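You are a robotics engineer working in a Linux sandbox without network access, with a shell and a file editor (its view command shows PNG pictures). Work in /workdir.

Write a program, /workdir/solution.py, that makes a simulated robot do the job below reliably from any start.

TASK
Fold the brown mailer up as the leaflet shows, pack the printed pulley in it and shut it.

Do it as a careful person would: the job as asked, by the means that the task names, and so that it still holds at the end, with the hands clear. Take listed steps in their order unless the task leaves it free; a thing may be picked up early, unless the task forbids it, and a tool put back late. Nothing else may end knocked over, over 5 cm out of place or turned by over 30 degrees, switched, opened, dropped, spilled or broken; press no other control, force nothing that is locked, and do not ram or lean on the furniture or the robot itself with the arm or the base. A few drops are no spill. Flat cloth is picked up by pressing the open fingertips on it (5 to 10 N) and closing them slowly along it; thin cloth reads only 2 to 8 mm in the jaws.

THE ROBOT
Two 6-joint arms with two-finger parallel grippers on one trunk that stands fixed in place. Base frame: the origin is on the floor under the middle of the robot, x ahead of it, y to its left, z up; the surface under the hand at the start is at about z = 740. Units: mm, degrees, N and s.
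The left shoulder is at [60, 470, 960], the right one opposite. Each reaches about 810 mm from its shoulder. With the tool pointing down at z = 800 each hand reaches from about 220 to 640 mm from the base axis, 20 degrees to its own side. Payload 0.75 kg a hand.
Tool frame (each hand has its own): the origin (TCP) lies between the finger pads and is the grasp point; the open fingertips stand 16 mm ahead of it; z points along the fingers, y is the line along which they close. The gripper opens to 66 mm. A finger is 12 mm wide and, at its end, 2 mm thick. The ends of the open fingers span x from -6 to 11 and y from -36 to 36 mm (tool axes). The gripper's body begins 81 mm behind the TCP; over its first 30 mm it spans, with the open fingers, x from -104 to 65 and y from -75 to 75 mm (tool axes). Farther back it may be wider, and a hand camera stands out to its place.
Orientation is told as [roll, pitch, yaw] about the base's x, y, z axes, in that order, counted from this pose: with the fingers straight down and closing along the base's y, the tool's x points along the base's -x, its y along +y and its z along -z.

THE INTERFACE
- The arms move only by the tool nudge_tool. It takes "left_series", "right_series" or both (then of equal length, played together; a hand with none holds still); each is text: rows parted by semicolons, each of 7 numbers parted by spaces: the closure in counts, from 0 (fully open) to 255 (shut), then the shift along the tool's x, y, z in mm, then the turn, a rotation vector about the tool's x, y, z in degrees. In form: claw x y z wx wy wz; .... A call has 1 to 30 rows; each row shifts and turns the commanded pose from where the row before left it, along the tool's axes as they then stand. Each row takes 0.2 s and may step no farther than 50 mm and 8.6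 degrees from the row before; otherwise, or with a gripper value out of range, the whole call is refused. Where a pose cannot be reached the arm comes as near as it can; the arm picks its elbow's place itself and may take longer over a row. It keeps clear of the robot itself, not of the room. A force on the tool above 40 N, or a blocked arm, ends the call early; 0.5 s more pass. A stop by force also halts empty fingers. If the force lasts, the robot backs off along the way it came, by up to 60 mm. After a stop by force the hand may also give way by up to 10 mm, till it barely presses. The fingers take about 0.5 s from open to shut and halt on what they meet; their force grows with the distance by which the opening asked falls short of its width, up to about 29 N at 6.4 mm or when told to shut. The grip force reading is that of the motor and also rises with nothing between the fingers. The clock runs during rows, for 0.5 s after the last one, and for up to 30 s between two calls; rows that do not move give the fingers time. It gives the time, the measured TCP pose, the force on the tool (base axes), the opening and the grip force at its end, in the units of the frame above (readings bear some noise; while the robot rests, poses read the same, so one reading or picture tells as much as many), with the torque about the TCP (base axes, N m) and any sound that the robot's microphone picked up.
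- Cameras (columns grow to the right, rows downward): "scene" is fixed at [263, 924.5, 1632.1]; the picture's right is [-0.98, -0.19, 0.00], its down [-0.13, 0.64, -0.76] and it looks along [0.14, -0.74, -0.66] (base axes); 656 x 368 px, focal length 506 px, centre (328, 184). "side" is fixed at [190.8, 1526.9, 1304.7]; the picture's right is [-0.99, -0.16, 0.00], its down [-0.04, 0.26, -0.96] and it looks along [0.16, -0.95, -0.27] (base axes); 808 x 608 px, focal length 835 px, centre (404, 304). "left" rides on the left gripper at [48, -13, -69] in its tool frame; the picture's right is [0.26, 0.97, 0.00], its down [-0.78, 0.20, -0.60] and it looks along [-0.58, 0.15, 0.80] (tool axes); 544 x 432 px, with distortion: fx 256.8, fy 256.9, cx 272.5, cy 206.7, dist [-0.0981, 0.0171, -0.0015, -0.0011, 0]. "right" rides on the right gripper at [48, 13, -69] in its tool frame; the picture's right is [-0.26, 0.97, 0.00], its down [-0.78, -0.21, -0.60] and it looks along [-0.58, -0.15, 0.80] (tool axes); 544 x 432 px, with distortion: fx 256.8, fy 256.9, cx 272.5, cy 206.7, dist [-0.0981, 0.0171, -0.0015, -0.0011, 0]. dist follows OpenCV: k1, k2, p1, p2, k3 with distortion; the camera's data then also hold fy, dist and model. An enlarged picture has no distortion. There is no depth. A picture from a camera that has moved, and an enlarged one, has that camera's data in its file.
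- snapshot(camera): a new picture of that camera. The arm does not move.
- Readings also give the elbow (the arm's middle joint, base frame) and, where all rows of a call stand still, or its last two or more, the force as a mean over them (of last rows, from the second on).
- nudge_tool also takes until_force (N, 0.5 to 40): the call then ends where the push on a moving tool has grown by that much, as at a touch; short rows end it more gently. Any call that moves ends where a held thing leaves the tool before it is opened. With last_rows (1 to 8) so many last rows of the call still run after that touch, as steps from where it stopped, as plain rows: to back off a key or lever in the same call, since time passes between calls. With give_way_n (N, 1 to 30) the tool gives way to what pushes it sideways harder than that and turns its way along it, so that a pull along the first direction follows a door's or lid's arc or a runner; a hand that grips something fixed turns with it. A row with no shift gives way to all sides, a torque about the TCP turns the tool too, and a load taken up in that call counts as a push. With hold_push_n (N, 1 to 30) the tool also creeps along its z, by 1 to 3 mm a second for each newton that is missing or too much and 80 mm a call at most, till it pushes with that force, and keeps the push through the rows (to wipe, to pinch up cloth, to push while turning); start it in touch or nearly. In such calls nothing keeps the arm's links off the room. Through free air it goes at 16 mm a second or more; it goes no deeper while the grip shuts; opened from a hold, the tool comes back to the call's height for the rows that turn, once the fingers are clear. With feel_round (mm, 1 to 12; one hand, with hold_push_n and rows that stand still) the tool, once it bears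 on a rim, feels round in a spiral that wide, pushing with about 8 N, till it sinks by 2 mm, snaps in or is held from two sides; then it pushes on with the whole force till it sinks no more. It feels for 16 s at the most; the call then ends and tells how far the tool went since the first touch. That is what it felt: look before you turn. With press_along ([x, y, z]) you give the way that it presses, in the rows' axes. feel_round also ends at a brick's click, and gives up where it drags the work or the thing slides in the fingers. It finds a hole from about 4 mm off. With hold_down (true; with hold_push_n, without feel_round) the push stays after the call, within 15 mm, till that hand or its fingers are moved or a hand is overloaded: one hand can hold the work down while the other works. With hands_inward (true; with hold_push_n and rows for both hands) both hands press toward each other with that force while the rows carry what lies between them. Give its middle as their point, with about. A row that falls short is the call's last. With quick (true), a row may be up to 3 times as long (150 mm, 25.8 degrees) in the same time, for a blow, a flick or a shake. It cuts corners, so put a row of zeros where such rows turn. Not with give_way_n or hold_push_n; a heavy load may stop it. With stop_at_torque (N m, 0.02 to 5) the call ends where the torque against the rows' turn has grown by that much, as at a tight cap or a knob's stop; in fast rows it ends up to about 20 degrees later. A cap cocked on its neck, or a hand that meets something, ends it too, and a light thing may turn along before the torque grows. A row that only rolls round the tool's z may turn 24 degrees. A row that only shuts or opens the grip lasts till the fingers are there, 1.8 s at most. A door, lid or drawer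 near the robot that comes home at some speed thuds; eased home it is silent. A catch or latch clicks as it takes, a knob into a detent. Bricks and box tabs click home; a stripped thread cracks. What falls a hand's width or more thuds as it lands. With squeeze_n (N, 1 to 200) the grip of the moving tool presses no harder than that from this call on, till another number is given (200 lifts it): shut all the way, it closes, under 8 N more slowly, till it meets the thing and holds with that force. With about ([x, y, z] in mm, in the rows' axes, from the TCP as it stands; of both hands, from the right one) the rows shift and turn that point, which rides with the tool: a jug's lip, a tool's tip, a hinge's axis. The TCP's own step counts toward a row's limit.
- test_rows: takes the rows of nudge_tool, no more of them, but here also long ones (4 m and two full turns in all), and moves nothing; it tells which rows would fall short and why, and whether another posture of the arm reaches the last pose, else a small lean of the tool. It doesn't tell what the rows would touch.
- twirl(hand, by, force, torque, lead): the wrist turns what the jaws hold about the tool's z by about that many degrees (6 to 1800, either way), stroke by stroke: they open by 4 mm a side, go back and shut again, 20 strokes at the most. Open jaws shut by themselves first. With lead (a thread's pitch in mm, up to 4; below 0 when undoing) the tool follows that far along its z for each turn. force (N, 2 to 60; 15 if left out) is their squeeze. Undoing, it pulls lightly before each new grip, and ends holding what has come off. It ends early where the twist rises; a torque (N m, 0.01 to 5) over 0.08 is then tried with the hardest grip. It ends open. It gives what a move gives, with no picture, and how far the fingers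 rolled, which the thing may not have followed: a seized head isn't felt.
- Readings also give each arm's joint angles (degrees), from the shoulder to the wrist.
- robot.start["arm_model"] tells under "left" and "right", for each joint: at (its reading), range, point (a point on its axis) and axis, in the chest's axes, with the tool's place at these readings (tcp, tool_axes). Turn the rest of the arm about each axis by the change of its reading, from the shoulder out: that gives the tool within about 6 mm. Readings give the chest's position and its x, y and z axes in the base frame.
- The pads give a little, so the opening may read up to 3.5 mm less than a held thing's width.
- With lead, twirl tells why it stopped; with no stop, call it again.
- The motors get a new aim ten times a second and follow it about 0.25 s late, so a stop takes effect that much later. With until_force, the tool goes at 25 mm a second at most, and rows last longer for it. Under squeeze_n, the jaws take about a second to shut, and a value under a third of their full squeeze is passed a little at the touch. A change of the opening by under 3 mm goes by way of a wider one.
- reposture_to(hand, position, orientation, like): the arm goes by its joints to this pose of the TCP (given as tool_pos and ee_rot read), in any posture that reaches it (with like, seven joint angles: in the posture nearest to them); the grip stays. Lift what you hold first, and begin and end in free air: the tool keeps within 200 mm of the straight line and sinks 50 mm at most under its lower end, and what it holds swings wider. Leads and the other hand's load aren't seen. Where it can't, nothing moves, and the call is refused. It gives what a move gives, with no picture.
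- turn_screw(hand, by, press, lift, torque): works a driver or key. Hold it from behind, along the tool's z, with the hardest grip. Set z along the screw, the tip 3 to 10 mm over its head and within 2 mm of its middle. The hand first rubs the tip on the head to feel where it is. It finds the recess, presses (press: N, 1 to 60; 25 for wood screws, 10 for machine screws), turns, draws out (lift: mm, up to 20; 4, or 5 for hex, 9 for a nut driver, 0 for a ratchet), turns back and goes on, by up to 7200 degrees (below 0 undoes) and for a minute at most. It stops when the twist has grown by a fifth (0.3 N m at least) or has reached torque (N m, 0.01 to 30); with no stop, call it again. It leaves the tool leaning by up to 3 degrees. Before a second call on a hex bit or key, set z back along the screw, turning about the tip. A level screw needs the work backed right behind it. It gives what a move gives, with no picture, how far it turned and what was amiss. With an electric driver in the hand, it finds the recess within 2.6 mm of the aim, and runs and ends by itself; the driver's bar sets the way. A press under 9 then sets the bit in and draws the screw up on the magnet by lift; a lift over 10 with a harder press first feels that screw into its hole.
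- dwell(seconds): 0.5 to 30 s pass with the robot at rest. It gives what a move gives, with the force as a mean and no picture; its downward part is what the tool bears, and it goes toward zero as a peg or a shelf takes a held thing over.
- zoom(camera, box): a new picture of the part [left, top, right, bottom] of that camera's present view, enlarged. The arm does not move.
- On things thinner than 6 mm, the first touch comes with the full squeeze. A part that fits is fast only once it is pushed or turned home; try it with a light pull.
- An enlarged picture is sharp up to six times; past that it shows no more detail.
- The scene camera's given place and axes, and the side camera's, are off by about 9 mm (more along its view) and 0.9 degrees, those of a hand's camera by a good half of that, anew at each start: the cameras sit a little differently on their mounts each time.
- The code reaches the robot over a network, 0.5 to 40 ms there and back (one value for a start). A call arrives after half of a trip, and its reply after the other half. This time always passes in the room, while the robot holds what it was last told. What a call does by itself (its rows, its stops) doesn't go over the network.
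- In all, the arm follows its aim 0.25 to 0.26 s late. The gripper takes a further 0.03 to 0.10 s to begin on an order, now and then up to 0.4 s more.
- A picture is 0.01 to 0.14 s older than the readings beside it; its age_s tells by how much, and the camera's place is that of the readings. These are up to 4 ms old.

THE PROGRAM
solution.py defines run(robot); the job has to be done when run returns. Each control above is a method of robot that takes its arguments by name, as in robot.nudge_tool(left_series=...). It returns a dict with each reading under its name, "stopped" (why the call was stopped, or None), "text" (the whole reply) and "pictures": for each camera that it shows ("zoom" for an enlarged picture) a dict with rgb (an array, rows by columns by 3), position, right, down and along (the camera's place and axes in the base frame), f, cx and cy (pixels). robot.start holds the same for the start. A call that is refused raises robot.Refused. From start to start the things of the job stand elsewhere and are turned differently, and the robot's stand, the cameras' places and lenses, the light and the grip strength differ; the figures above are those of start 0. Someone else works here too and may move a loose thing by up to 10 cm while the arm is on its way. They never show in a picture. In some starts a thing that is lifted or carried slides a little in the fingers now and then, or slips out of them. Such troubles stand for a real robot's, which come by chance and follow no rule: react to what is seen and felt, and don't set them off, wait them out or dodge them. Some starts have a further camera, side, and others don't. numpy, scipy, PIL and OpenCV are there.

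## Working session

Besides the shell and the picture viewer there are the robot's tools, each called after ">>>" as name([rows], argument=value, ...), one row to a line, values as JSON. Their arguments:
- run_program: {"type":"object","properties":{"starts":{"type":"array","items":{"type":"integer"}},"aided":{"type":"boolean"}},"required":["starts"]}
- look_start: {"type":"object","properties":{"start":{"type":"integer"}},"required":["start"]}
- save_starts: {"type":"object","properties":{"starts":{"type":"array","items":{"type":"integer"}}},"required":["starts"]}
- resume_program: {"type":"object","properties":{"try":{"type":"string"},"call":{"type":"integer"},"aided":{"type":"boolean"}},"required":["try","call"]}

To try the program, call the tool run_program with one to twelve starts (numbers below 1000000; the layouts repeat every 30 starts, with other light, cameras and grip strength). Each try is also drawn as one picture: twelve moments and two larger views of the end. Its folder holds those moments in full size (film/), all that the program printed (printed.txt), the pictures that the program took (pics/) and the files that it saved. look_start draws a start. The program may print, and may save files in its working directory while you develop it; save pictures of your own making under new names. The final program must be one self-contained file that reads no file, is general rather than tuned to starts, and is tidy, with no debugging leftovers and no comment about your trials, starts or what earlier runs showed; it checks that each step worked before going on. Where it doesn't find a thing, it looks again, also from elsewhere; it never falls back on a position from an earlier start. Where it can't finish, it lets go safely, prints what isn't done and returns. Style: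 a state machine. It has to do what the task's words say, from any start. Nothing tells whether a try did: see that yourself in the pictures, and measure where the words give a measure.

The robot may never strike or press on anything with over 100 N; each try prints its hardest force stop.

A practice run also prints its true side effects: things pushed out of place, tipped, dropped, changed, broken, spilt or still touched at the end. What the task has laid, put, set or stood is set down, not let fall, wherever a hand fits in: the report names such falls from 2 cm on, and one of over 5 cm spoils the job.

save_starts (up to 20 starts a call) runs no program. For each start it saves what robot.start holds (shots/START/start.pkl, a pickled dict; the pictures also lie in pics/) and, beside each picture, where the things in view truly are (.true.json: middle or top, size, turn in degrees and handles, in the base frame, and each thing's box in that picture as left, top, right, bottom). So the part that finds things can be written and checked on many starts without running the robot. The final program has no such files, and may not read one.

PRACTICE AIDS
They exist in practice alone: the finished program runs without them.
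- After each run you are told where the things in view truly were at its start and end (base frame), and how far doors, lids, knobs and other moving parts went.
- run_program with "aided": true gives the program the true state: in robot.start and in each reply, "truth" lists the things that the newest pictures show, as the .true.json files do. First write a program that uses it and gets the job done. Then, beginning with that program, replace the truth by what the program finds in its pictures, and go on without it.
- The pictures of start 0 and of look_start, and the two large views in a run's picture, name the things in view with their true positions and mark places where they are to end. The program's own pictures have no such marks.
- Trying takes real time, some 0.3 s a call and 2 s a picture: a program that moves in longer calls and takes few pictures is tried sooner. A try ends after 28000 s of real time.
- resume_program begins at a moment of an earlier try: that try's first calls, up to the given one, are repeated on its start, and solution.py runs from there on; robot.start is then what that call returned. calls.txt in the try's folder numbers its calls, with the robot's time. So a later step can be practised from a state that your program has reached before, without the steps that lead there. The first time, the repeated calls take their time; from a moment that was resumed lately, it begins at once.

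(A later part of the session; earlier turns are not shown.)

```bash
cd /workdir/dev; cat p6_run.py; cat e12.py; cat x.sh; cat dbg.py
```

```text
# ---------------------------------------------------------------- the state machine

# Hand poses for learning the arms' errors: ahead, aside and above the blank (mm); lean, pitch, yaw.
CALIBRATION_POSES = ((0, 110, 180, 15, 0, 0), (60, 100, 110, 35, 15, 50), (-20, 110, 80, 10, -10, 90),
                     (0, 70, 60, 45, 0, 70), (60, 100, 50, 25, 15, 0), (-10, 120, 60, 15, 10, -50),
                     (40, 100, 70, 20, 0, 170))
TRIES_PER_STEP, TROUBLES_IN_ALL = 6, 25


class Job(Hands):
    """Each state is a method that returns the next one; run goes from state to state."""

    def __init__(self, robot):
        super().__init__(Body(robot))
        self.robot = robot
        self.fixed = [camera for camera in ("scene", "side") if camera in robot.start["pictures"]]
        self.places = self.pulley = self.step = None
        self.views, self.groups, self.doubts = [], [], []
        self.tries, self.done = Counter(), set()

    def run(self, state):
        troubles = 0
        while state:
            try:
                state = state()
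            except (Trouble, ValueError, self.robot.Refused) as trouble:
                print("Trouble:", trouble)
                troubles += 1
                state = None if state == self.give_up else self.recover if troubles < TROUBLES_IN_ALL else self.give_up

    # ---- seeing

    def snap(self, camera):
        """A new view; that of a hand camera has the place where the camera really is."""
        view = View(self.robot.snapshot(camera=camera)["pictures"][camera])
        if camera in HANDS:
            arm = self.arms[camera]
            if arm.mount_share < 0.85 and self.box is None:
                nominal = arm.read_rot.T @ (view.pos - arm.read_tcp), arm.read_rot.T @ view.rot
                mount, share = fit_mount(nominal, view, arm.opening); note('mount', share)
                if share >= arm.mount_share:
                    arm.mount, arm.mount_share = mount, share
            view.hand, view.q = camera, arm.q.copy()
            view.pos, view.rot = arm.camera_pose(arm.q)
        keep(self, camera, view)
        return view

    def calibration_poses(self):
        middle = vec(np.clip(self.box.place[0], 330, 380), np.clip(self.box.place[1], -70, 40), TABLE_Z)
        return [{h: Pose(middle + vec(u, s * v, z),
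                         turn([-s * lean, 0, 0]) @ turn([0, -pitch, 0]) @ turn([0, 0, -s * yaw]) @ TOOL_DOWN, 66)
                 for h, s in SIDE.items()} for u, v, z, lean, pitch, yaw in CALIBRATION_POSES]

    def look_poses(self, u=0, v=0):
        box = Mailer(min(self.places, key=lambda place: abs(place[1] - self.box.place[1])))
        return {h: Pose(box.at(u - 55, v + s * 165, HIGH), box.tool(-2, s * 15, (-0.4, s * 0.9)), 66)
                for h, s in SIDE.items()}

    def calibrate(self, poses):
        """Learns the errors of the arms' readings from how the hand cameras see the flat blank."""
        place, sightings = self.box.place.copy(), []
        groups, known = self.groups + [(place, sightings)], {h: self.arms[h].errors for h in HANDS}
        for goals in poses:
            self.travel(goals, 0)
            for view in map(self.snap, HANDS):
                self.views.append(view)
                match = match_outline(view, place) if self.groups or len(sightings) > 3 else None
                match = match or match_outline(view, find_blank(view, place[2] + np.arange(-12, 13, 3))[0])
                if match:
                    sightings.append((view, match))
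            misfit = fit_arm_errors(self.arms, groups) if sightings else np.inf; note('cal', place.round(1).tolist(), round(misfit, 2))
            if misfit > 1.3:
                break
        if misfit > 1.3 or len(sightings) < 1.4 * len(poses):
            for hand in HANDS:
                self.arms[hand].learn(known[hand])
            raise Trouble("the views of the mailer do not agree")
        self.box = Mailer(place)

    def search_pulley(self):
        """Looks for the pulley with the fixed cameras, then with the hands from several places."""
        for x, y in ((0, 0), (430, 270), (330, 300), (440, 130), (280, 150)):
            if x:
                self.travel(self.overview_poses(x, 0, y))
            for camera in HANDS if x else self.fixed:
                seen = find_pulley(self.snap(camera))
                if seen is not None:
                    return seen
        raise Trouble("the pulley is not to be seen")

    @staticmethod
    def overview_poses(x, y, apart):
        return {h: Pose(vec(x, y + s * apart, TABLE_Z + 260), turn([-s * 12, 0, 0]) @ TOOL_DOWN, 66)
                for h, s in SIDE.items()}

    # ---- steps that need the cameras or leave no mark on the mailer

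    def learn_work_place(self):
        self.calibrate([self.calibration_poses()[3], self.look_poses()])
        self.done.add("learnt")

    def straighten_walls(self, hand):
        self.right_walls(hand)
        self.done.add("straight")

    def fetch_pulley(self):
        """Closes in on the pulley, looking again on the way, and packs it."""
        pulley, self.pulley = self.pulley, None
        if pulley is None:
            pulley = self.search_pulley()
        hand = "left" if self.box.local(pulley)[1] > -30 else "right"
        for distance in (120, 50, 50, 50):
            self.travel({hand: self.before_pulley(hand, pulley, distance)}, 0)
            seen = find_pulley(self.snap(hand)); note('pulley', seen)
            if seen is None:
                break
            moved, pulley = np.linalg.norm(seen - pulley), seen
            if distance == 50 and moved < 6:
                return self.pack(hand, pulley)
        raise Trouble("the pulley is not where it was")

    def is_rolled(self, hand):
        """Whether this side wall is seen to stand rolled in; if its tabs did not click, after a second try."""
        outer, top, inner = (self.box.angles[hand + part] for part in (" outer", " top", " inner"))
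        if hand in self.latched:
            return outer > 80 and top + inner > 140
        return outer > 85 and top + inner > 165 and self.tries["roll the %s side" % hand] > 1

    def locked_creases(self):
        """The creases that the rolled side walls keep at right angles."""
        return [h + part for h in filter(self.is_rolled, HANDS)
                for part in (" front ear", " back ear", " outer", " top", " inner")]

    def steps_left(self):
        """The steps that are not done yet, in order: name, the creases they fold, method, arguments."""
        a, done = self.box.angles, self.done
        closer = closer_hand(self.places[0])
        rolled = {h: self.is_rolled(h) for h in HANDS}
        winged = {h: a[h + " wing"] > 84 or self.tries["shut the lid"] > 0 and a["lid"] > 15 for h in HANDS}
        work = self.places[1] if winged[closer] else self.places[0]
        lead, off = leading_hand(work), self.box.way_to(work)
        leeway = 9 + 2 * self.tries["move the mailer within reach"] if a["front"] < 8 else 36
        pressed = "lid" in self.latched or self.tries["shut the lid"] > 1
        shut = a["lid"] + a["back"] > 173 and a["flap"] > 75 and pressed
        steps = [
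            (off < leeway or shut, "move the mailer within reach", [], self.move_mailer, work),
            ("learnt" in done, "look the mailer over", [], self.learn_work_place),
            (a["front"] > 13, "raise the front wall", ["front", lead + " front ear"], self.raise_front, lead),
            (a["front"] > 70, "fold the front wall", ["front"], self.fold_front, lead),
            (a["back"] > 70, "fold the back wall", ["back", "lid", "floor", lead + " back ear"],
             self.fold_back, closer, lead)]
        for h in HANDS[::-1]:
            ears = [h + " back ear", h + " front ear"]
            steps += [(min(map(a.get, ears)) > EAR_IN or rolled[h], "fold the %s ears" % h, ears, self.fold_ears, h)]
        steps += [("straight" in done or any(rolled.values()), "straighten the walls", [], self.straighten_walls, lead)]
        steps += [(rolled[h], "roll the %s side" % h, [h + " outer", h + " top", h + " inner"],
                   self.fold_side, h) for h in HANDS]
        steps += [(winged[h], "fold the %s wing" % h, [h + " wing"], self.fold_wing, h)
                  for h in (closer, OTHER[closer])]
        steps += [("packed" in done, "pack the pulley", [], self.fetch_pulley),
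                  (a["flap"] > 40, "fold the flap", ["flap"], self.fold_flap, lead),
                  (shut, "shut the lid", ["lid", "flap"], self.tuck_in, lead)]
        return [step for finished, *step in steps if not finished]

    # ---- states

    def begin(self):
        """Brings both hands high over the table."""
        for hand in HANDS:
            self.body.reposture(hand, vec(330, SIDE[hand] * 230, 980), TOOL_DOWN)
        return self.look if self.places else self.survey

    def survey(self):
        """Finds the flat blank."""
        for x, y in ((330, -20), (400, -120), (400, 80)):
            self.travel(self.overview_poses(x, y, 130))
            self.views = [self.snap(camera) for camera in self.fixed + list(HANDS)]
            place, score = max((find_blank(view, range(-180, 180, 6)) for view in self.views), key=lambda f: f[1])
            if score > 0.55:
                self.box = Mailer(place)
                return self.plan
        raise Trouble("the flat mailer is not to be seen")

    def plan(self):
        """Learns the arms' errors and picks the place on the table to work at."""
        self.calibrate(self.calibration_poses())
        close = [view for view in self.views if view.hand]
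        for view in close:
            view.pos, view.rot = self.arms[view.hand].camera_pose(view.q)
        self.pulley = next((p for p in map(find_pulley, close + self.views) if p is not None), None)
        if self.pulley is None:
            self.pulley = self.search_pulley()
        room = room_on_table(close, self.box.place); dump('room', room)
        first = first_work_place(room, self.pulley)
        self.places = [first, last_work_place(room, first)]; note('work', self.places, self.pulley)
        return self.choose

    def choose(self):
        """Picks the first step that is not done, or ends the job."""
        left = self.steps_left()
        if not left:
            print("The mailer is folded and shut, with the pulley in it.")
            return None
        name, self.doubts, *self.step = left[0]
        self.tries[name] += 1; note('STEP', name)
        return self.act if self.tries[name] <= TRIES_PER_STEP else self.give_up

    def act(self):
        method, *arguments = self.step
        method(*arguments)
        return self.look

    def look(self):
        """Sees where the mailer lies now, how it is folded and whether the pulley is in it."""
        views = []
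        for u, v in ((0, 0), (-25, 50), (-25, -50)):
            self.travel(self.look_poses(u, v))
            views = views[-2:] + [self.snap(hand) for hand in HANDS]
            box, share = find_mailer(views, self.box, self.doubts, self.locked_creases()); looked(self, box, share)
            as_expected = all(abs(box.angles[name] - self.box.angles[name]) < 20 for name in self.doubts)
            if share > 0.8 and (as_expected or len(views) > 2):
                break
        else:
            raise Trouble("the mailer is not to be seen")
        self.box = box
        self.box = box.folded({"floor": 0, **dict.fromkeys(self.locked_creases(), 90)})
        if box.angles["lid"] < 25:
            places = [box.local(p) for p in map(find_pulley, views) if p is not None]
            packed = any(abs(u) < 40 and abs(v) < 70 for u, v, _ in places)
            self.done = self.done | {"packed"} if packed else self.done - {"packed"}
        cp()
        return self.choose

    def recover(self):
        self.let_go()
        return self.begin

    def give_up(self):
        print("Not done:", ", ".join(step[0] for step in self.steps_left()) if self.places else "all of the job")
        self.let_go()


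def run(robot):
    job = Job(robot)
    job.run(job.begin)
def exp():
    old=J.choose
    def choose():
        return None if J.box.angles['back']>70 else old()
    J.choose=choose
    J.run(J.begin)
cd /workdir/dev; python3 mk.py p1_arm.py p4_box.py p2_cal.py p3_see.py p5_job.py p6_run.py dbg.py "$@"

import pickle, base64, time
np.set_printoptions(suppress=True,linewidth=200,formatter={'float_kind':lambda x:'%.0f'%x if abs(x)>3 else '%.1f'%x})
AB={'front wall':'F','back wall':'B','lid':'lid','tuck flap':'flap','left front ear':'lfe','right front ear':'rfe','left back ear':'lbe','right back ear':'rbe','left outer wall':'lo','left wall top':'lt','left inner wall':'li','right outer wall':'ro','right wall top':'rt','right inner wall':'ri','left lid wing':'lw','right lid wing':'rw'}
_out=open('out.txt','w')
_print=print; QUIET=False
def print(*a): _print(*a,file=_out); _out.flush()
SHOWN={}
def angles_of(T):
    A={k:T['brown mailer '+k]['now'] for k in AB if 'brown mailer '+k in T}; m=T.get('brown mailer')
    for wall,e in (('front',-1),('back',1)):
        for sd in ('left','right'):
            t=T.get('brown mailer %s %s ear'%(sd,wall))
            if t and m and wall+' wall' not in A:
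                d=turn([0,0,-m['yaw']-90])@np.array(t['axis'])*e*SIDE[sd]; A[wall+' wall']=np.degrees(np.arctan2(d[2],e*d[0]))
    return A
class Spy:
    def __init__(s,robot,n=0): s._r=robot; s.start=robot.start; s.Refused=robot.Refused; s.n=n; s.log=[]; s.last=robot.start
    def __getattr__(s,name):
        def f(**k):
            r=getattr(s._r,name)(**k); s.n+=1; s.last=r; s.log.append((s.n,name,k,dict(r)))
            for key in r:
                if 'sound' in key or 'hear' in key or 'short' in key or 'reach' in key: print('  #',s.n,key,r[key])
            for l in r['text'].split('\n'):
                if any(w in l for w in ('click','thud')): print('  #',s.n,l[:200])
            return r
        return f
    def truth(s):
        T={t['name']:t for t in s.last.get('truth',[])}; m=T.get('brown mailer')
        o='' if not m else 'box %d,%d,%d t%d '%(*m['centre'][:2],m['yaw']+90,m['tilt'])
        if o==SHOWN.get('o'): o=''
        else: SHOWN['o']=o
        A=angles_of(T)
        return o+' '.join('%s=%.0f'%(AB[k],a) for k,a in A.items() if abs(a-SHOWN.get(k,0))>1.5 and not SHOWN.update({k:a}))
        return o+' '.join('%s=%g'%(a,T['brown mailer '+k]['now']) for k,a in AB.items() if 'brown mailer '+k in T and abs(T['brown mailer '+k]['now'])>0.4)
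    def zoom_at(s,cam,p,size):
        c=s.cams[cam]; d=np.array(p)-c['position']; z=d@c['along']
        x=c['cx']+c['f']*(d@c['right'])/z; y=c['cy']+c['f']*(d@c['down'])/z; H,W=c['shape'][:2]
        h=min(H/2,c['f']*size/z/2); w=h*W/H; x=np.clip(x,w,W-w); y=np.clip(y,h,H-h)
        return s.zoom(camera=cam,box=[int(x-w),int(y-h),int(x+w),int(y+h)])
def note(*a): print(*a)
def cp(name=None):
    if J.box is None: return
    pickle.dump(dict(n=spy.n,cams=spy.cams,arms={h:a.__dict__ for h,a in body.arms.items()},place=J.box.place,angles=J.box.angles,off=OFF,
        job={k:v for k,v in J.__dict__.items() if k not in('body','arms','box','robot','groups','views','step','choose')}),open('cp_%s.pkl'%(name or spy.n),'wb'))
OFF=np.zeros(3); KEPT=[]; LOOKS=[]
def state_key(r): return tuple(np.ravel([[p['position'],100*np.array(p['along'])] for p in r['pictures'].values()])[:6].tolist())
def setup(robot):
    global body,spy,S,L,R,J,OFF
    S=pickle.loads(base64.b64decode(STATE)) if 'STATE' in globals() else None
    if 'STATES' in globals(): S=pickle.loads(base64.b64decode(STATES[min(STATES,key=lambda c:np.abs(np.array(c)-state_key(robot.start)).sum())]))
    spy=Spy(robot,S['n'] if S else 0)
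    if S is None:
        spy.cams={k:{**{a:b for a,b in c.items() if a!='rgb'},'shape':c['rgb'].shape} for k,c in robot.start['pictures'].items()}
        J=Job(spy); body=J.body
    else:
        body=Body.__new__(Body); body.clicks=0; body.robot=spy; body.reply=robot.start; body.arms={}; spy.cams=S['cams']; OFF=S['off']
        for h,d in S['arms'].items(): a=Arm.__new__(Arm); a.__dict__.update(d); body.arms[h]=a
        J=Job.__new__(Job); Hands.__init__(J,body); J.__dict__.update(S['job'],robot=spy,groups=[],views=[],box=Mailer(S['place'],S['angles']))
    L,R=body.arms['left'],body.arms['right']
def loc(p): return J.box.axes.T@(p-J.box.at(0,0,0))
def rep(t='',h=None):
    print('  ',t,'#%d'%spy.n,*['%s %s lag %s'%(k[0].upper(),loc(a.pose[0]),J.box.axes.T@(a.aim[0]-a.pose[0])) for k,a in body.arms.items() if h in(None,k)],spy.truth())
def fine(t,h):
    T={t['name']:t for t in spy.last.get('truth',[])}; a=body.arms[h]
    print('  ',t,'#%d'%spy.n,loc(a.pose[0]),'o',a.opening,'Fz %.0f'%spy.last[h+'_wrist_force'][2],[T.get('brown mailer %s %s'%(h,k),{}).get('now') for k in('outer wall','wall top','inner wall')],T.get('brown mailer',{}).get('centre'))
def dump(name,x): pickle.dump(x,open(name+'.pkl','wb'))
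def keep(job,cam,v): KEPT.append(dict(n=spy.n,cam=cam,q=v.q,pos=v.pos,rot=v.rot))
def true_box(k=3):
    T={t['name']:t for e in spy.log[-k:] for t in e[3].get('truth',[])}; m=T.get('brown mailer')
    if not m: return None
    A={k.replace(' wall top',' top').replace(' wall','').replace('lid wing','wing').replace('tuck ',''):a for k,a in angles_of(T).items()}
    return vec(*m['centre'][:2],m['yaw']+90),A,m['tilt']
SHORT={k.replace(' wall top',' top').replace(' wall','').replace('lid wing','wing').replace('tuck ',''):v for k,v in AB.items()}
def show(place,A): return '(%.1f %.1f %.1f) '%tuple(place)+' '.join('%s=%.0f'%(v,A[k]) for k,v in SHORT.items() if abs(A.get(k,0))>1.5)
LASTA={}
def looked(job,box,share):
    global OFF
    t=true_box(); o=''
    if t:
        if 'learnt' in job.done and box.angles['front']<8: OFF=(box.place-t[0])*vec(1,1,0)
        o='| err %s '%(box.place-t[0]-OFF)+' '.join('%s=%.0f!%.0f'%(SHORT[k],box.angles[k],a) for k,a in t[1].items() if abs(a-box.angles[k])>(4 if k in('front','back','lid','flap') else 20))
    LOOKS.append(dict(n=spy.n,prior=(job.box.place,job.box.angles),true=t or (box.place,box.angles,0),off=OFF,doubts=job.doubts))
    print('LOOK #%d %.2f (%.0f %.0f %.0f)'%(spy.n,share,*box.place),' '.join('%s=%.0f'%(v,box.angles[k]) for k,v in SHORT.items() if k in job.doubts or abs(box.angles[k]-LASTA.get(k,0))>9),o); LASTA.update(box.angles)
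def pic(size=330,z=50):
    if J.box:
        for c in J.fixed: spy.zoom_at(c,J.box.at(0,0,z),size)
def run(robot):
    setup(robot)
    try: exp()
    except Exception:
        import traceback; print('FAIL',traceback.format_exc()[-430:])
    finally: pic(250); dump('log',spy.log); dump('views',(KEPT,LOOKS)); cp("end")
```

```bash
cd /workdir/dev; cat op6.py; cat ../runs/082_start187/out.txt | head -120; python3 op6.py 082 right front 62-90
```

```text
import sys,glob,re,pickle
exec(''.join(open('/workdir/dev/'+f).read() for f in 'p1_arm.py p4_box.py'.split()))
np.set_printoptions(suppress=True,linewidth=200,formatter={'float_kind':lambda x:'%.1f'%x})
d=glob.glob('/workdir/runs/%s*'%sys.argv[1])[0]; h,wall=sys.argv[2:4]; log={n:(k,r) for n,k,_,r in pickle.load(open(d+'/log.pkl','rb'))}
for rg in sys.argv[4:]:
    n0,n1=map(int,rg.split('-'))
    cps=[c for c in [int(re.findall(r'cp_(\d+)',f)[0]) for f in glob.glob(d+'/cp_[0-9]*.pkl')] if c<n0]
    S=pickle.load(open(d+'/cp_%s.pkl'%(max(cps) if cps else 'end'),'rb')); b=Mailer(S['place'])
    for n in range(n0,n1+1):
        k,r=log[n]; P=[]
        for hh in (h,OTHER[h]): a=Arm.__new__(Arm); a.__dict__.update(S['arms'][hh]); a.read(r); P.append(a)
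        a=P[0]; tip,rot=a.pose; y=rot[:,1]*np.sign(rot[:,1]@b.axes[:,1]*SIDE[h]); T={t['name']:t for t in r.get('truth',[])}; m=T.get('brown mailer',{})
        print(n,k[:2],b.local(tip+y*a.opening/2),'rot',b.axes.T@turn_of(rot@b.tool(0,SIDE[h]*20,(-1,0)).T),'F',(b.axes.T@r[h+'_wrist_force']).round().astype(int),'ear',T.get('brown mailer %s %s ear'%(h,wall),{}).get('now'),m.get('centre',[0,0])[:2],m.get('yaw'),'H',b.local(P[1].pose[0]).round().astype(int))
mount 0.9848484848484849
mount 0.9696969696969697
match left 105 110
match right 163 171
cal [303.0, -146.9, -24.1] 0.4
match left 137 142
match right 93 97
cal [300.6, -139.4, -26.0] 0.41
match left 146 149
match right 55 55
cal [301.9, -135.6, -26.1] 0.42
match left 133 144
match right 60 62
cal [301.5, -135.8, -25.9] 0.42
match left 75 79
match right 92 99
cal [300.0, -135.9, -25.8] 0.5
match left 45 47
match right 93 102
cal [298.9, -136.0, -25.9] 0.52
match left 132 143
match right 59 64
cal [300.4, -136.0, -26.1] 0.77
work [array([352, -175, -1.0]), array([364, -25, -5])] [534 22 744]
STEP move the mailer within reach
   drag #32 L [56 71 6] lag [-1.1 -0.5 -0.7] R [66 -64 6] lag [5 -0.6 -0.7] box 312,-137,-24 t0 
   drag #33 L [60 74 5] lag [0.2 -1.6 0.2] R [93 -57 6] lag [0.2 -2.3 -0.8] box 320,-144,-19 t0 
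   drag #34 L [66 74 5] lag [-1.4 -1.0 -0.4] R [114 -52 6] lag [-0.3 -1.7 -0.8] box 330,-152,-14 t0 
   drag #35 L [69 73 6] lag [-1.0 -0.6 -0.7] R [133 -48 6] lag [-0.5 0.5 -0.7] box 337,-158,-10 t0 
   drag #36 L [72 71 6] lag [0.5 -0.8 -0.8] R [151 -43 5] lag [0.1 1.7 -0.3] box 343,-165,-6 t0 
LOOK #40 0.99 (344 -164 -5)  | err [1.0 0.8 1.0] 
STEP move the mailer within reach
   drag #43 L [9 68 6] lag [-2.2 -1.8 -1.0] R [5 -66 6] lag [4 -4 -0.5] box 344,-164,-6 t0 
   drag #44 L [9 66 5] lag [-1.3 -2.6 -0.2] R [10 -70 6] lag [3 -2.0 -1.1] box 346,-167,-5 t0 
   drag #45 L [7 62 5] lag [0.8 -1.0 -0.0] R [17 -76 6] lag [-0.7 2.0 -0.5] box 348,-172,-3 t0 
   drag #46 L [7 58 5] lag [1.4 0.9 -0.1] R [22 -78 6] lag [-2.2 1.8 -0.9] box 350,-174,-2 t0 
   drag #47 L [9 58 5] lag [0.9 -0.9 -0.5] R [23 -78 6] lag [-0.0 0.1 -0.7] box 351,-174,-2 t0 
LOOK #51 1.00 (352 -174 -1)  | err [1.0 1.4 0.5] 
STEP look the mailer over
match left 163 173
match right 61 62
cal [353.2, -181.5, -0.5] 0.33
match left 208 215
match right 210 218
cal [351.4, -175.4, -1.3] 0.42
LOOK #60 1.00 (351 -175 -1)  | err [0.0 0.0 0.6] 
STEP raise the front wall
   table 0.7011504349497955 #66 R [-76 -109 13] lag [-0.4 -1.1 -1.7] box 350,-174,-2 t0 
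   edge [-4 1.8 0.5] #67 R [-80 -103 13] lag [4 -0.8 0.2] 
   16 #70 R [-89 -92 27] lag [9 -10 -2.5] box 348,-174,-4 t0 
   released #71 R [-76 -116 36] lag [0.5 -1.0 -1.5] 
   table 0.29346228179542777 #75 R [-76 -111 13] lag [-0.1 0.5 -1.3] 
   edge [-2.7 4 0.6] #76 R [-79 -101 13] lag [2.7 -2.6 -0.3] 
   14 #79 R [-89 -91 26] lag [11 -9 -2.1] box 347,-174,-6 t0 
   released #80 R [-77 -118 33] lag [0.6 0.4 0.2] 
   table 0.17523981355009255 #83 R [-77 -111 13] lag [1.2 1.2 -1.2] 
   edge [-0.3 -2.9 0.6] #84 R [-76 -108 13] lag [0.3 4 -0.4] box 347,-175,-6 t0 
   10 #85 R [-83 -99 22] lag [6 -9 -3] box 346,-175,-6 t0 
   released #86 R [-77 -120 30] lag [1.1 1.4 -0.5] 
   table 0.6558193024810635 #93 R [-74 -110 13] lag [-1.8 0.4 -1.7] 
   edge [-4 5 1.8] #94 R [-80 -100 15] lag [4 -4 -1.2] 
   11 #95 R [-90 -90 24] lag [10 -9 -4] 
   released #96 R [-76 -120 33] lag [0.3 1.5 -2.3] 
   table 0.3523991553605583 #101 R [-75 -111 13] lag [-0.9 1.4 -1.4] box 346,-174,-6 t0 
   edge [0.7 -1.0 0.5] #102 R [-75 -106 13] lag [-0.7 2.0 -0.1] 
   42 #110 R [-81 -87 47] lag [6 -7 -1.6] box 346,-175,-7 t0 
   released #111 R [-75 -107 54] lag [-1.3 0.8 0.9] 
   grip 0 #114 R [-78 -97 25] lag [1.6 -2.8 -3] 
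Trouble: the right front ear is not in the grip
LOOK #124 0.99 (348 -168 -7) F=1 rfe=-10 | err [0.0 0.0 0.8] 
STEP move the mailer within reach
   drag #127 L [111 100 2.0] lag [0.2 0.6 -2.0] R [113 -98 0.5] lag [2.3 0.3 -0.5] box 348,-168,-8 t0 
   drag #128 L [110 100 2.8] lag [-0.6 1.2 -2.8] R [120 -96 0.6] lag [-2.0 -0.2 -0.6] box 351,-168,-6 t0 
   drag #129 L [109 101 2.7] lag [-0.2 0.9 -2.7] R [121 -96 0.4] lag [-0.1 0.5 -0.4] box 351,-168,-5 t0 
   drag #130 L [107 102 3] lag [0.1 1.7 -3] R [126 -94 0.7] lag [-1.5 0.3 -0.7] box 351,-169,-4 t0 
   drag #131 L [106 103 2.6] lag [-0.4 1.7 -2.6] R [127 -93 0.5] lag [0.6 0.4 -0.5] box 352,-170,-3 t0 
LOOK #135 0.99 (351 -171 -2) rfe=1 | err [0.0 0.0 0.7] 
STEP raise the front wall
   table -0.11463883738827008 #140 R [-77 -111 13] lag [0.8 0.7 -0.9] box 351,-170,-3 t0 
   edge [-4 2.2 0.2] #141 R [-80 -103 13] lag [4 -1.2 -0.3] 
   17 #144 R [-88 -92 28] lag [7 -9 -3] box 350,-171,-5 t0 
   released #145 R [-76 -116 36] lag [0.6 -0.4 0.1] box 349,-171,-5 t0 
   table 0.31998971321695535 #148 R [-75 -109 13] lag [-0.7 -0.9 -1.3] 
   edge [-5 4 0.1] #149 R [-81 -101 13] lag [5 -2.6 0.2] 
   17 #152 R [-89 -89 28] lag [9 -11 -4] box 348,-171,-6 t0 
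   released #153 R [-77 -116 37] lag [0.8 -0.9 -0.8] 
   table 0.22558481041801315 #156 R [-75 -110 13] lag [-1.0 -0.3 -1.2] 
   edge [-4 4 -0.2] #157 R [-80 -101 13] lag [4 -3 0.5] 
   23 #161 R [-86 -87 33] lag [6 -11 -2.3] box 347,-172,-8 t0 
   released #162 R [-78 -115 42] lag [2.3 -0.1 -0.5] 
   table 0.14656332360607394 #166 R [-76 -110 13] lag [-0.4 -0.0 -1.1] 
   edge [1.0 -1.8 -0.1] #167 R [-75 -107 13] lag [-1.0 2.8 0.3] 
   45 #177 R [-79 -92 49] lag [4 1.1 1.2] box 346,-172,-9 t0 ro=42 rt=-5
   released #178 R [-76 -103 58] lag [0.6 -0.9 -1.0] ro=14 rt=-1
   grip 0 #181 R [-76 -99 26] lag [0.7 -0.8 -4] ro=12
Trouble: the right front ear is not in the grip
LOOK #191 0.90 (347 -164 -9) F=-0 rfe=-4 | err [0.0 0.0 0.5] 
STEP move the mailer within reach
   drag #194 L [5 67 5] lag [-4 -1.8 -0.2] R [2.3 -67 6] lag [5 -3 -1.2] box 347,-164,-10 t0 
   drag #195 L [5 67 5] lag [-5 -4 -0.3] R [7 -69 6] lag [4 -3.0 -0.6] box 349,-165,-8 t0 ro=13
   drag #196 L [1.3 62 6] lag [-2.7 -1.2 -0.8] R [19 -75 6] lag [-4 0.4 -1.1] box 352,-170,-5 t0 
   drag #197 L [-0.8 61 6] lag [-2.0 -2.9 -0.8] R [20 -76 5] lag [-0.2 -0.2 -0.2] box 352,-171,-4 t0 
   drag #198 L [-8 53 6] lag [4 2.2 -0.7] R [24 -77 6] lag [-0.1 -0.3 -0.6] box 353,-173,-3 t0 
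LOOK #202 0.90 (354 -173 -2)  | err [0.0 0.0 0.8] 
STEP raise the front wall
   table 0.32288297877187233 #207 R [-76 -110 13] lag [-0.1 -0.2 -1.3] 
   edge [-3 1.5 0.6] #208 R [-79 -104 13] lag [3 -0.5 -0.3] box 353,-173,-4 t0 
   17 #211 R [-87 -92 28] lag [8 -10 -2.7] box 352,-174,-5 t0 
   released #212 R [-76 -118 36] lag [-0.1 1.2 -0.8] 
   table 0.5711018750597532 #217 R [-77 -110 13] lag [0.5 0.3 -1.6] box 352,-173,-5 t0 
   edge [-4 2.9 0.0] #218 R [-80 -102 13] lag [4 -1.9 0.6] 
   41 #225 R [-87 -86 46] lag [7 -4 -0.1] box 350,-173,-8 t0 rfe=42
   released #226 R [-77 -106 55] lag [1.3 -0.3 -0.8] rfe=16
   grip 2.9 #229 R [-74 -97 31] lag [-2.1 -2.3 -9] box 354,-169,-9 t0 rfe=50 ro=15
   raised #230 R [-47 -96 31] lag [-2.0 -2.9 -0.0] F=47 rfe=59
   flat #234 R [-51 -121 56] lag [-1.3 -1.3 -2.5] F=16 rfe=29 ro=12
LOOK #237 0.90 (356 -170 -8) F=15 rfe=29 | err [-0.4 -0.4 0.2] 
STEP fold the front wall
   f[0.3 0.4 -1.2] #242 R [-71 -46 4] lag [-1.0 0.6 -0.1] box 355,-170,-8 t0 
   f[0.5 0.7 -1.2] #243 R [-65 -46 19] lag [0.7 0.6 0.2] F=30
62 nu [-23.6 -180.9 227.8] rot [-5.6 -21.2 62.5] F [0 0 1] ear 0.0 [350.0, -174.0] -92.0 H [-31   9   4]
63 nu [-78.5 -149.6 9.6] rot [-0.1 0.1 0.2] F [1 0 1] ear 0.0 [350.0, -174.0] -92.0 H [-31  10   4]
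64 nu [-76.2 -142.1 5.5] rot [-0.1 0.0 0.1] F [-2 -3  2] ear 0.0 [350.0, -174.0] -92.0 H [-31  10   4]
65 nu [-76.2 -140.6 5.3] rot [-0.1 -0.0 0.2] F [-1 -2  1] ear 0.0 [350.0, -174.0] -92.0 H [-31  10   4]
66 nu [-75.4 -139.8 2.0] rot [0.4 -0.3 0.3] F [-7 -9 24] ear 0.0 [350.0, -174.0] -92.0 H [-30  10   4]
67 nu [-79.3 -134.2 2.0] rot [-0.0 0.4 1.0] F [-3 -9  3] ear 0.0 [350.0, -174.0] -92.0 H [-32  10   3]
68 nu [-83.4 -132.3 8.2] rot [0.1 0.5 0.4] F [ 4 -8 -3] ear 7.0 [349.0, -174.0] -94.0 H [-32   9   4]
69 nu [-88.1 -122.5 15.6] rot [0.7 0.7 1.9] F [-1  0 -2] ear 0.0 [349.0, -174.0] -94.0 H [-31  10   4]
70 dw [-87.7 -122.2 15.8] rot [0.7 0.7 2.1] F [ 0  0 -3] ear 0.0 [348.0, -174.0] -94.0 H [-33   9   3]
71 nu [-76.6 -147.0 24.9] rot [0.2 -0.1 -0.3] F [ 3  2 -2] ear 0.0 [348.0, -174.0] -94.0 H [-33   9   4]
72 nu [-76.8 -151.0 12.3] rot [-0.1 -0.0 0.1] F [1 1 2] ear 0.0 [348.0, -174.0] -94.0 H [-32   9   4]
73 nu [-77.1 -141.6 6.2] rot [-0.0 0.1 -0.1] F [-3 -1  2] ear 0.0 [348.0, -174.0] -94.0 H [-32   9   4]
74 nu [-75.5 -141.0 6.2] rot [0.0 -0.1 -0.1] F [-2 -2  2] ear 0.0 [348.0, -174.0] -94.0 H [-33  10   4]
75 nu [-75.9 -141.3 1.8] rot [0.2 -0.1 0.1] F [-6 -8 23] ear 0.0 [348.0, -174.0] -94.0 H [-33  10   3]
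76 nu [-78.3 -132.3 2.1] rot [0.1 0.3 0.8] F [ -3 -10   8] ear 0.0 [348.0, -174.0] -94.0 H [-32   9   4]
77 nu [-81.8 -130.3 7.3] rot [0.3 0.3 0.6] F [ 4 -8 -3] ear 5.9 [347.0, -174.0] -96.0 H [-33  10   3]
78 nu [-88.6 -121.9 14.4] rot [0.6 0.9 1.8] F [ 0 -1 -3] ear 0.2 [347.0, -174.0] -96.0 H [-33  10   3]
79 dw [-86.9 -120.9 15.4] rot [0.7 0.6 1.9] F [ 0  0 -3] ear 0.2 [347.0, -174.0] -96.0 H [-33  10   3]
80 nu [-76.5 -148.7 21.9] rot [0.1 0.0 0.0] F [ 3  1 -4] ear 0.2 [347.0, -174.0] -96.0 H [-34  10   4]
81 nu [-80.0 -149.8 11.8] rot [-0.2 0.3 0.1] F [1 0 2] ear 0.2 [347.0, -174.0] -96.0 H [-34  10   4]
82 nu [-76.7 -141.0 5.6] rot [0.1 -0.2 0.1] F [-2 -2  2] ear 0.2 [347.0, -174.0] -96.0 H [-34  10   4]
83 nu [-77.2 -141.9 1.6] rot [0.2 -0.1 -0.1] F [-7 -7 22] ear 0.2 [347.0, -174.0] -96.0 H [-34  10   4]
84 nu [-76.6 -138.9 2.1] rot [0.0 0.1 -0.4] F [ -3 -21  23] ear 0.2 [347.0, -175.0] -96.0 H [-34   9   4]
85 nu [-81.9 -129.6 10.2] rot [0.8 0.3 1.4] F [ 5  1 -4] ear 1.1 [346.0, -175.0] -96.0 H [-34   9   4]
86 nu [-77.3 -150.6 18.5] rot [0.1 -0.3 -0.3] F [ 3  2 -3] ear 1.1 [346.0, -175.0] -96.0 H [-34   9   3]
87 nu [-78.0 -150.6 8.5] rot [0.1 0.2 0.4] F [1 0 2] ear 1.1 [346.0, -175.0] -96.0 H [-34   9   3]
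88 nu [-77.0 -142.9 3.0] rot [-0.0 0.1 0.1] F [-2 -3  2] ear 1.1 [346.0, -175.0] -96.0 H [-34   9   4]
89 nu [-76.0 -139.6 4.7] rot [0.3 -0.1 0.4] F [-1 -1 -3] ear 1.1 [346.0, -175.0] -96.0 H [-34   9   4]
90 nu [-74.2 -137.7 6.8] rot [0.4 -0.5 0.4] F [ 0  0 -2] ear 1.1 [346.0, -175.0] -96.0 H [-34   9   4]
```

```bash
cd /workdir/dev; cat p1_arm.py; sed -n 1,110p p4_box.py
```

```text
"""Folds the roll-end mailer as its leaflet shows, packs the pulley in it and shuts it.

The job is a state machine (class Job):

    begin -> survey -> plan -> choose -> act -> look -> choose -> ... -> end
    trouble in any state -> recover -> begin        too many troubles -> give_up

choose picks the first step that the pictures do not show as done, so a step that failed is done again.
Units are mm, degrees and N.
"""

import re
from collections import Counter
from contextlib import suppress

import cv2
import numpy as np
from scipy.ndimage import map_coordinates
from scipy.optimize import least_squares
from scipy.spatial.transform import Rotation

# ---------------------------------------------------------------- geometry helpers

HANDS = ("left", "right")
SIDE = {"left": 1, "right": -1}
OTHER = {"left": "right", "right": "left"}
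TABLE_Z = 740.0
UP = np.array([0.0, 0.0, 1.0])
TOOL_DOWN = np.diag([-1.0, 1.0, -1.0])


def vec(*values):
    return np.array(values, float)


def unit(v):
    return np.asarray(v, float) / np.linalg.norm(v)


def cosd(a):
    return np.cos(np.radians(a))


def sind(a):
    return np.sin(np.radians(a))


def cross(a, b):
    return a[..., [1, 2, 0]] * b[..., [2, 0, 1]] - a[..., [2, 0, 1]] * b[..., [1, 2, 0]]


def turn(rotvec):
    """Rotation matrix of a rotation vector in degrees."""
    w = np.radians(np.asarray(rotvec, float))
    angle = np.sqrt(w @ w)
    if angle < 1e-12:
        return np.eye(3)
    x, y, z = w / angle
    k = np.array([[0, -z, y], [z, 0, -x], [-y, x, 0]])
    return np.eye(3) + np.sin(angle) * k + (1 - np.cos(angle)) * k @ k


def turned(matrices, vectors):
    return (matrices @ vectors[..., None])[..., 0]


def turn_of(matrix):
    return np.degrees(Rotation.from_matrix(matrix).as_rotvec())


def nearest_rotation(matrix):
    return Rotation.from_matrix(matrix).as_matrix()


def tool_axes(z, x=None, y=None):
    """Tool orientation with the fingers along z and its x (or y) as near as can be to the given one."""
    z = unit(z)
    if x is None:
        x = cross(np.asarray(y, float), z)
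    x = np.asarray(x, float)
    x = unit(x - z * (x @ z))
    return np.column_stack([x, cross(z, x), z])


# ---------------------------------------------------------------- arms

TIP = vec(4.0, 0.0, 15.5)                       # middle of the fingertips, tool frame
WRIST_TO_TIP = vec(4.0, 0.0, 215.5)
REACH = 585.0                                   # from the shoulder to the wrist, with a margin
JOINTS = [0, 1, 3, 4, 5, 6]                     # the third reading is no real joint
STIFFNESS = vec(43, 265, 227, 78, 37, 10.4)     # N m per radian
FRICTION_LAG = vec(0.30, 0.60, 0.50, 0.15, 0.17, 0.35)   # degrees
SAG = vec(0, 0.125, 0.125, 0.6, 0.8, 0)         # degrees per N m of the arm's own weight
LINK_MASS = vec(0.8, 0.8, 0.3, 0.4, 0.7)
# Spread of the unknowns: joint zeros, shift and tilt of the arm's foot, flex under its weight.
ERROR_SPREAD = vec(1, 1, 1, 3, 3, 4, 4, 4, 2, 0.4, 0.4, 0.1, 0.001, 0.08, 0.15, 0.4, 0.4, 0.001)


def claw_for(opening):
    return int(round(np.clip(255 * (1 - opening / 66), 0, 255)))


class Arm:
    """One arm: kinematics, the errors of its readings, and what it was last told."""

    def __init__(self, name, start):
        model = start["arm_model"][name]
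        chest = vec(0, 0, round(start["chest position"][2]))
        self.name = name
        self.zero = np.array(model["at"])[JOINTS]
        self.limits = np.array(model["range"])[JOINTS]
        self.points = np.array(model["point"])[JOINTS] + chest
        self.axes = np.array([unit(a) for a in np.array(model["axis"])[JOINTS]])
        self.tool = nearest_rotation(np.array(model["tool_axes"]).T)
        self.tip = np.array(model["tcp"]) + chest + self.tool @ TIP
        self.shoulder = self.points[1]
        self.errors = np.zeros(len(ERROR_SPREAD))
        self.mount, self.mount_share = None, 0
        self.q = self.zero.copy()
        self.read(start)
        self.claw = claw_for(self.opening)
        self.adopt_reading()
        self.trim = np.zeros(6)

    def chain(self, q):
        """Fingertip, tool axes, joint places and joint axes at these joint angles."""
        rot, shift, points, axes = np.eye(3), np.zeros(3), [], []
        for point, axis, angle in zip(self.points, self.axes, q - self.zero):
            points.append(rot @ point + shift)
            axes.append(rot @ axis)
            rot = rot @ turn(axis * angle)
            shift = points[-1] - rot @ point
        return rot @ self.tip + shift, rot @ self.tool, np.array(points), np.array(axes)

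    @staticmethod
    def weight_torque(tip, rot, points, axes):
        centres = np.vstack([(points[1:5] + points[2:6]) / 2, tip - rot @ vec(14, 0, 115)])
        carried = np.triu(np.ones((6, 5)), -1) * LINK_MASS
        lever = carried @ centres - carried.sum(1)[:, None] * points
        return 9.81e-3 * (cross(lever, -UP) * axes).sum(1)

    def true_pose(self, q, errors=None):
        """Where fingertip and tool really are when the joints read q."""
        e = self.errors if errors is None else errors
        tip, rot = self.chain(q + e[:6] + e[12:] * self.weight_torque(*self.chain(q)))[:2]
        tilt = turn(e[9:12])
        return self.shoulder + tilt @ (tip - self.shoulder) + e[6:9], tilt @ rot

    def learn(self, errors):
        self.errors = errors
        self.aim = self.true_pose(self.aim_q)

    def camera_pose(self, q, errors=None):
        tip, rot = self.true_pose(q, errors)
        return tip + rot @ (self.mount[0] - TIP), rot @ self.mount[1]

    def solve(self, tip, rot, q, pose_of=None):
        """Joint readings near q that give this pose, and how far short they fall (mm)."""
        pose_of = pose_of or self.true_pose
        for _ in range(40):
            at, axes_at = pose_of(q)[:2]
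            miss = np.r_[tip - at, 200 * np.radians(turn_of(rot @ axes_at.T))]
            if np.linalg.norm(miss) < 0.03:
                break
            at, _, points, axes = self.chain(q)
            jac = np.r_[cross(axes, at - points).T, 200 * axes.T]
            step = np.degrees(np.linalg.solve(jac.T @ jac + 20 * np.eye(6), jac.T @ miss))
            q = np.clip(q + step * min(1, 15 / np.abs(step).max()), *self.limits.T)
        return q, np.linalg.norm(miss)

    def stretch(self, tip, rot):
        """How far the arm has to reach; below the shoulder it does not get as far."""
        wrist = tip - rot @ WRIST_TO_TIP - self.shoulder
        return np.linalg.norm(wrist) + 0.25 * max(-wrist[2], 0)

    def within_reach(self, tip, rot):
        """These tool axes, leaned toward the shoulder as far as the arm needs to reach tip."""
        for _ in range(80):
            if self.stretch(tip, rot) < REACH:
                break
            rot = turn(unit(cross(rot[:, 2], tip - self.shoulder))) @ rot
        return rot

    def way_round(self, start, goal):
        """Poses on the straight line between two poses, the wrist turning within its limits."""
        q0 = self.solve(start.tip, self.within_reach(start.tip, start.rot), self.aim_q)[0]
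        rot = self.within_reach(goal.tip, goal.rot)
        found = [self.solve(goal.tip, rot, np.r_[q0[:3], 0, 60, roll]) for roll in (-110, 0, 110)]
        q1 = min(found, key=lambda f: f[1] + (f[0][4] < 0))[0]
        count = int(np.abs(q1 - q0)[3:].max() // 30) + 1
        return [Pose(start.tip + (goal.tip - start.tip) * f, self.true_pose(q0 + (q1 - q0) * f)[1], goal.opening)
                for f in np.arange(1, count) / count] + [goal]

    def read(self, reply):
        n = self.name
        self.read_rot = Rotation.from_euler("xyz", reply[n + "_ee_rot"], degrees=True).as_matrix() @ TOOL_DOWN
        self.read_tcp = np.array(reply[n + "_tool_pos"], float)
        self.q = np.array(reply[n + "_joint angles"], float)[JOINTS]
        self.opening = reply[n + "_opening"]

    def adopt_reading(self):
        """After a stop the robot takes the measured pose as its command."""
        at, axes_at = self.chain(self.q - SAG * self.weight_torque(*self.chain(self.q)))[:2]
        self.command = (at - axes_at @ TIP, axes_at)
        self.aim_q = self.q.copy()
        self.aim = self.true_pose(self.q)
        self.slack = np.zeros(6)
        self.push = np.zeros(3)

    @property
    def pose(self):
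        return self.true_pose(self.q)

    @property
    def felt(self):
        """The force that the fingertip exerts, from how far the soft joints lag behind their aim."""
        at, _, points, axes = self.chain(self.q)
        levers = cross(axes, at - points)
        give = levers.T @ (levers / STIFFNESS[:, None]) / 1000 + 0.5 * np.eye(3)
        return self.push + np.linalg.solve(give, self.aim[0] - self.pose[0])

    def row_to(self, tip, rot, claw, push):
        """The row that brings the fingertip to this pose, pushing with this force (N)."""
        q, _ = self.solve(tip, rot, self.aim_q)
        self.slack = np.clip(self.slack + (q - self.aim_q) / 0.08, -1, 1)
        at, axes_at, points, axes = self.chain(q)
        torque = cross(axes, at - points) @ push / 1000
        lead = (FRICTION_LAG * self.slack - SAG * self.weight_torque(at, axes_at, points, axes)
                + np.degrees(torque / STIFFNESS) + self.trim)
        at, axes_at = self.chain(np.clip(q + lead, *(self.limits + vec(0.5, -0.5)).T))[:2]
        tcp = at - axes_at @ TIP
        last_tcp, last_rot = self.command
        step = np.round(np.r_[last_rot.T @ (tcp - last_tcp), turn_of(last_rot.T @ axes_at)], 3)
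        step[3:] *= min(1, 8.55 / (np.linalg.norm(step[3:]) + 1e-9))
        self.command = (tcp, last_rot @ turn(step[3:]))
        self.aim, self.aim_q, self.claw, self.push = (tip, rot), q, claw, push
        return "%d " % claw + " ".join("%.3f" % s for s in step)


class Trouble(Exception):
    """A step did not go as planned."""


class Pose:
    """Aim for a hand: fingertip, tool axes, opening (mm) and push (N); None keeps what it was."""

    def __init__(self, tip=None, rot=None, opening=None, push=None):
        self.tip, self.rot, self.opening, self.push = tip, rot, opening, push


class Body:
    """Moves both hands through fingertip poses in the room's true coordinates."""

    def __init__(self, robot):
        self.robot = robot
        self.arms = {h: Arm(h, robot.start) for h in HANDS}
        self.reply, self.clicks = robot.start, 0

    def take(self, reply):
        self.reply = reply
        self.clicks += str(reply.get("heard")).count("click")
        for arm in self.arms.values():
            arm.read(reply)

    def reposture(self, hand, tcp, rot, **options):
        """Takes a hand by its joints to this pose, as the robot itself reads it."""
        angles = Rotation.from_matrix(rot @ TOOL_DOWN).as_euler("xyz", degrees=True)
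        self.take(self.robot.reposture_to(hand=hand, position=tcp.tolist(), orientation=angles.tolist(), **options))
        arm = self.arms[hand]
        arm.adopt_reading()
        if not self.reply["stopped"]:
            arm.command = (tcp, rot)

    def anchor(self):
        """A stop leaves the commanded poses only roughly known, so they are set anew where the hands are."""
        for hand, arm in self.arms.items():
            arm.adopt_reading()
            with suppress(self.robot.Refused):
                self.reposture(hand, *arm.command, like=self.reply[hand + "_joint angles"]); note('anchored', hand, self.reply["stopped"])

    def move(self, ways, step=25.0, rest=0, **options):
        """Plays each hand's poses, leg by leg together."""
        ways = {h: w if isinstance(w, list) else [w] for h, w in ways.items()}
        rows = {h: [] for h in ways}
        last = {h: (*self.arms[h].aim, self.arms[h].claw, self.arms[h].push) for h in ways}
        for leg in range(max(map(len, ways.values()))):
            goal, count = {}, 1
            for h, way in ways.items():
                p = way[leg] if leg < len(way) else Pose()
                wanted = (p.tip, p.rot, None if p.opening is None else claw_for(p.opening), p.push)
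                tip, rot, claw, push = (old if new is None else new for old, new in zip(last[h], wanted))
                goal[h] = (tip, self.arms[h].within_reach(tip, rot), claw, push)
                count = max(count, np.linalg.norm(goal[h][0] - last[h][0]) / step,
                            np.linalg.norm(turn_of(last[h][1].T @ goal[h][1])) / 7.5,
                            np.linalg.norm(goal[h][3] - last[h][3]) / 6)
            count = int(np.ceil(count))
            for h in ways:
                (tip0, rot0, _, push0), (tip1, rot1, claw, push1) = last[h], goal[h]
                swing = turn_of(rot0.T @ rot1)
                rows[h] += [(tip0 + (tip1 - tip0) * f, rot0 @ turn(swing * f), claw, push0 + (push1 - push0) * f)
                            for f in np.arange(1, count + 1) / count]
            last = goal
        self.play({h: r + r[-1:] * rest for h, r in rows.items()}, options)

    def play(self, rows, options):
        """Sends the rows. A jolt on a hand that only bears down is no reason to give up."""
        count = max(map(len, rows.values()))
        bearing = {h: rows.get(h, [(*arm.aim, arm.claw, arm.push)] * count)
                   for h, arm in self.arms.items() if arm.push[2] < -10}
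        first = jolts = 0
        while first < count:
            series = {h + "_series": "; ".join(self.arms[h].row_to(*row) for row in r[first:first + 30])
                      for h, r in rows.items()}
            self.take(self.robot.nudge_tool(**series, **options))
            stop, short = self.reply["stopped"], [key for key in self.reply if "out of reach" in key]
            if short and not stop:
                raise Trouble(short[0])
            if not stop:
                first += 30
                continue
            self.anchor()
            where, jolts = re.search(r"row (\d+) \((\w+) hand", stop), jolts + 1
            note('STOP', stop[:60])
            harmless = where and (self.arms[where[2]].opening > 1 if "left the tool" in stop else where[2] in bearing)
            if not harmless or jolts > 2:
                raise Trouble(stop)
            first, rows = min(first + int(where[1]), count) - 1, {**rows, **bearing}
            if any(np.linalg.norm(r[first][0] - self.arms[h].pose[0]) > 30 for h, r in rows.items()):
                raise Trouble(stop)
            rows = {h: [(*r[first][:3], r[first][3] * f) for f in (0.25, 0.5, 0.75)] + r[first:]
                    for h, r in rows.items()}
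            first, count, bearing = 0, count - first + 3, {h: rows[h] for h in bearing}

    def lower(self, hand, z):
        """Lowers the hand till it bears on something, to this height at most."""
        with suppress(Trouble):
            self.move({hand: Pose(vec(*self.arms[hand].aim[0][:2], z))}, 4, until_force=8)

    def settle(self, hand, tolerance=0.7):
        """In free air, trims the command till the fingertip rests on its aim."""
        arm = self.arms[hand]
        for _ in range(4):
            if np.linalg.norm(arm.aim[0] - arm.pose[0]) < tolerance:
                break
            miss = arm.aim_q - arm.q
            overshot = miss * arm.slack < 0
            arm.trim = np.clip(arm.trim + np.clip(miss, -0.3, 0.3) * np.where(overshot, 0.3, 0.8), -0.6, 0.6)
            arm.slack = np.where(np.abs(miss) > 0.07, np.sign(miss), arm.slack)
            self.move({hand: Pose()})

# ---------------------------------------------------------------- the mailer

# The blank's own frame: origin under the middle of its floor, u toward the lid, v to the left.
MID = 1.5                                       # half the card's thickness; the creases lie there


def mirrored(half):
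    return half + [(u, -v) for u, v in half[::-1] if v]


def blank_panels():
    """For each panel: its parent, a point of its crease, the way it runs from there, its outline."""
    panels = {
        "floor": ("table", (54.2, 0), (-1, 0), mirrored([(-54, 88.4), (54.2, 88.4)])),
        "front": ("floor", (-54, 0), (-1, 0),
                  mirrored([(-97, 0), (-98, 4.5), (-101, 8.3), (-107, 10.3), (-107, 85), (-54, 85)])),
        "back": ("floor", (54.2, 0), (1, 0), mirrored([(54.2, 85), (107.1, 85)])),
        "lid": ("back", (107.1, 0), (1, 0), mirrored([(107.1, 77.3), (211.6, 77.3)])),
        "flap": ("lid", (211.6, 0), (1, 0),
                 mirrored([(211.6, 72.5), (238, 72.3), (247, 70), (254, 64.5), (258, 58), (259, 50)]))}
    ear = [(105, 85), (103.5, 112), (90.5, 136), (62, 136), (58.3, 132), (56.5, 85)]
    for hand, s in SIDE.items():
        for name, parent, crease, outline in (
                ("front ear", "front", 85, [(-u, v) for u, v in ear]),
                ("back ear", "back", 85, ear[::-1]),
                ("outer", "floor", 88.4, [(-55.5, 88.4), (-55.5, 141.3), (55.5, 141.3), (55.5, 88.4)]),
                ("top", hand + " outer", 141.3, [(-51, 141.3), (-50.5, 148), (50.5, 148), (51, 141.3)]),
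                ("inner", hand + " top", 148, [(-50.5, 148), (-48.5, 200), (48.5, 200), (50.5, 148)]),
                ("wing", "lid", 77.3,
                 [(110, 77.3), (114.8, 91), (123, 101), (134, 110), (155, 121.5), (191, 121.5), (205, 77.3)])):
            panels[hand + " " + name] = (parent, (0, s * crease), (0, s), [(u, s * v) for u, v in outline][::s])
    return panels


PANELS = blank_panels()
NAMES = list(PANELS)
CORNERS = [np.array([(u, v, MID) for u, v in PANELS[name][3]]) for name in NAMES]
MAP_CORNER = vec(-120, -215)


def panel_map():
    """The number of the panel on each square millimetre of the flat blank, or -1."""
    numbers = np.full((390, 430), -1, np.int16)
    for number, name in enumerate(NAMES):
        corners = (np.array(PANELS[name][3]) - MAP_CORNER)[:, ::-1]
        cv2.fillPoly(numbers, [np.round(corners * 8).astype(np.int32)], number, shift=3)
    return numbers


PANEL_MAP = panel_map()


def panel_at(points):
    cells = np.clip(points[..., :2] - MAP_CORNER + 0.5, 0, vec(*PANEL_MAP.shape) - 1).astype(int)
    return PANEL_MAP[cells[..., 0], cells[..., 1]]


def panel_edges():
    """Points along the panels' edges: panel number, place on the flat blank, the way out of the panel."""
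    rows = []
    for number, corners in enumerate(CORNERS):
        sense = np.sign(cross(corners, np.roll(corners, -1, 0))[:, 2].sum())
        for a, b in zip(corners, np.roll(corners, -1, 0)):
            count = int(np.linalg.norm(b - a) / 4.5)
            for point in a + (b - a) * (np.arange(count)[:, None] + 0.5) / max(count, 1):
                on_tab = abs(point[1]) > 199 and 15 < abs(point[0]) < 42
                if not on_tab:
                    rows.append((number, point, sense * cross(unit(b - a), UP)))
    return [np.array(column) for column in zip(*rows)]


EDGE_PANEL, EDGE_POINT, EDGE_OUT = panel_edges()


class Mailer:
    """Where the mailer lies (x, y, yaw) and how far each crease is folded."""

    def __init__(self, place, angles=None):
        self.place = np.array(place, float)
        self.angles = dict(angles or {name: 0.0 for name in PANELS})
        self.axes = turn([0, 0, place[2]])
        self.frames = {"table": (self.axes, vec(place[0], place[1], TABLE_Z))}

    def folded(self, angles):
        return Mailer(self.place, {**self.angles, **angles})

    def way_to(self, place):
        """How far the mailer lies off this place, by what that means for the arms' reach."""
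        return np.linalg.norm((self.place - place) * vec(1, 0.7, 3))

    def toward(self, place):
        """The mailer at five places on its way to this one."""
        return [Mailer(between, self.angles) for between in np.linspace(self.place, place, 6)[1:]]

    def frame(self, name):
        """The turn and shift that take this panel from the flat blank to where it is now."""
        if name not in self.frames:
            parent, crease, way, _ = PANELS[name]
            rot, shift = self.frame(parent)
            fold, pivot = turn(self.angles[name] * vec(way[1], -way[0], 0)), vec(*crease, MID)
            self.frames[name] = rot @ fold, shift + rot @ (pivot - fold @ pivot)
        return self.frames[name]

    def at(self, u, v, z, panel="floor"):
        """Where the point is now that lies at u, v, z while the blank is flat and rides on this panel."""
        rot, shift = self.frame(panel)
        return rot @ vec(u, v, z) + shift

    def local(self, point):
```

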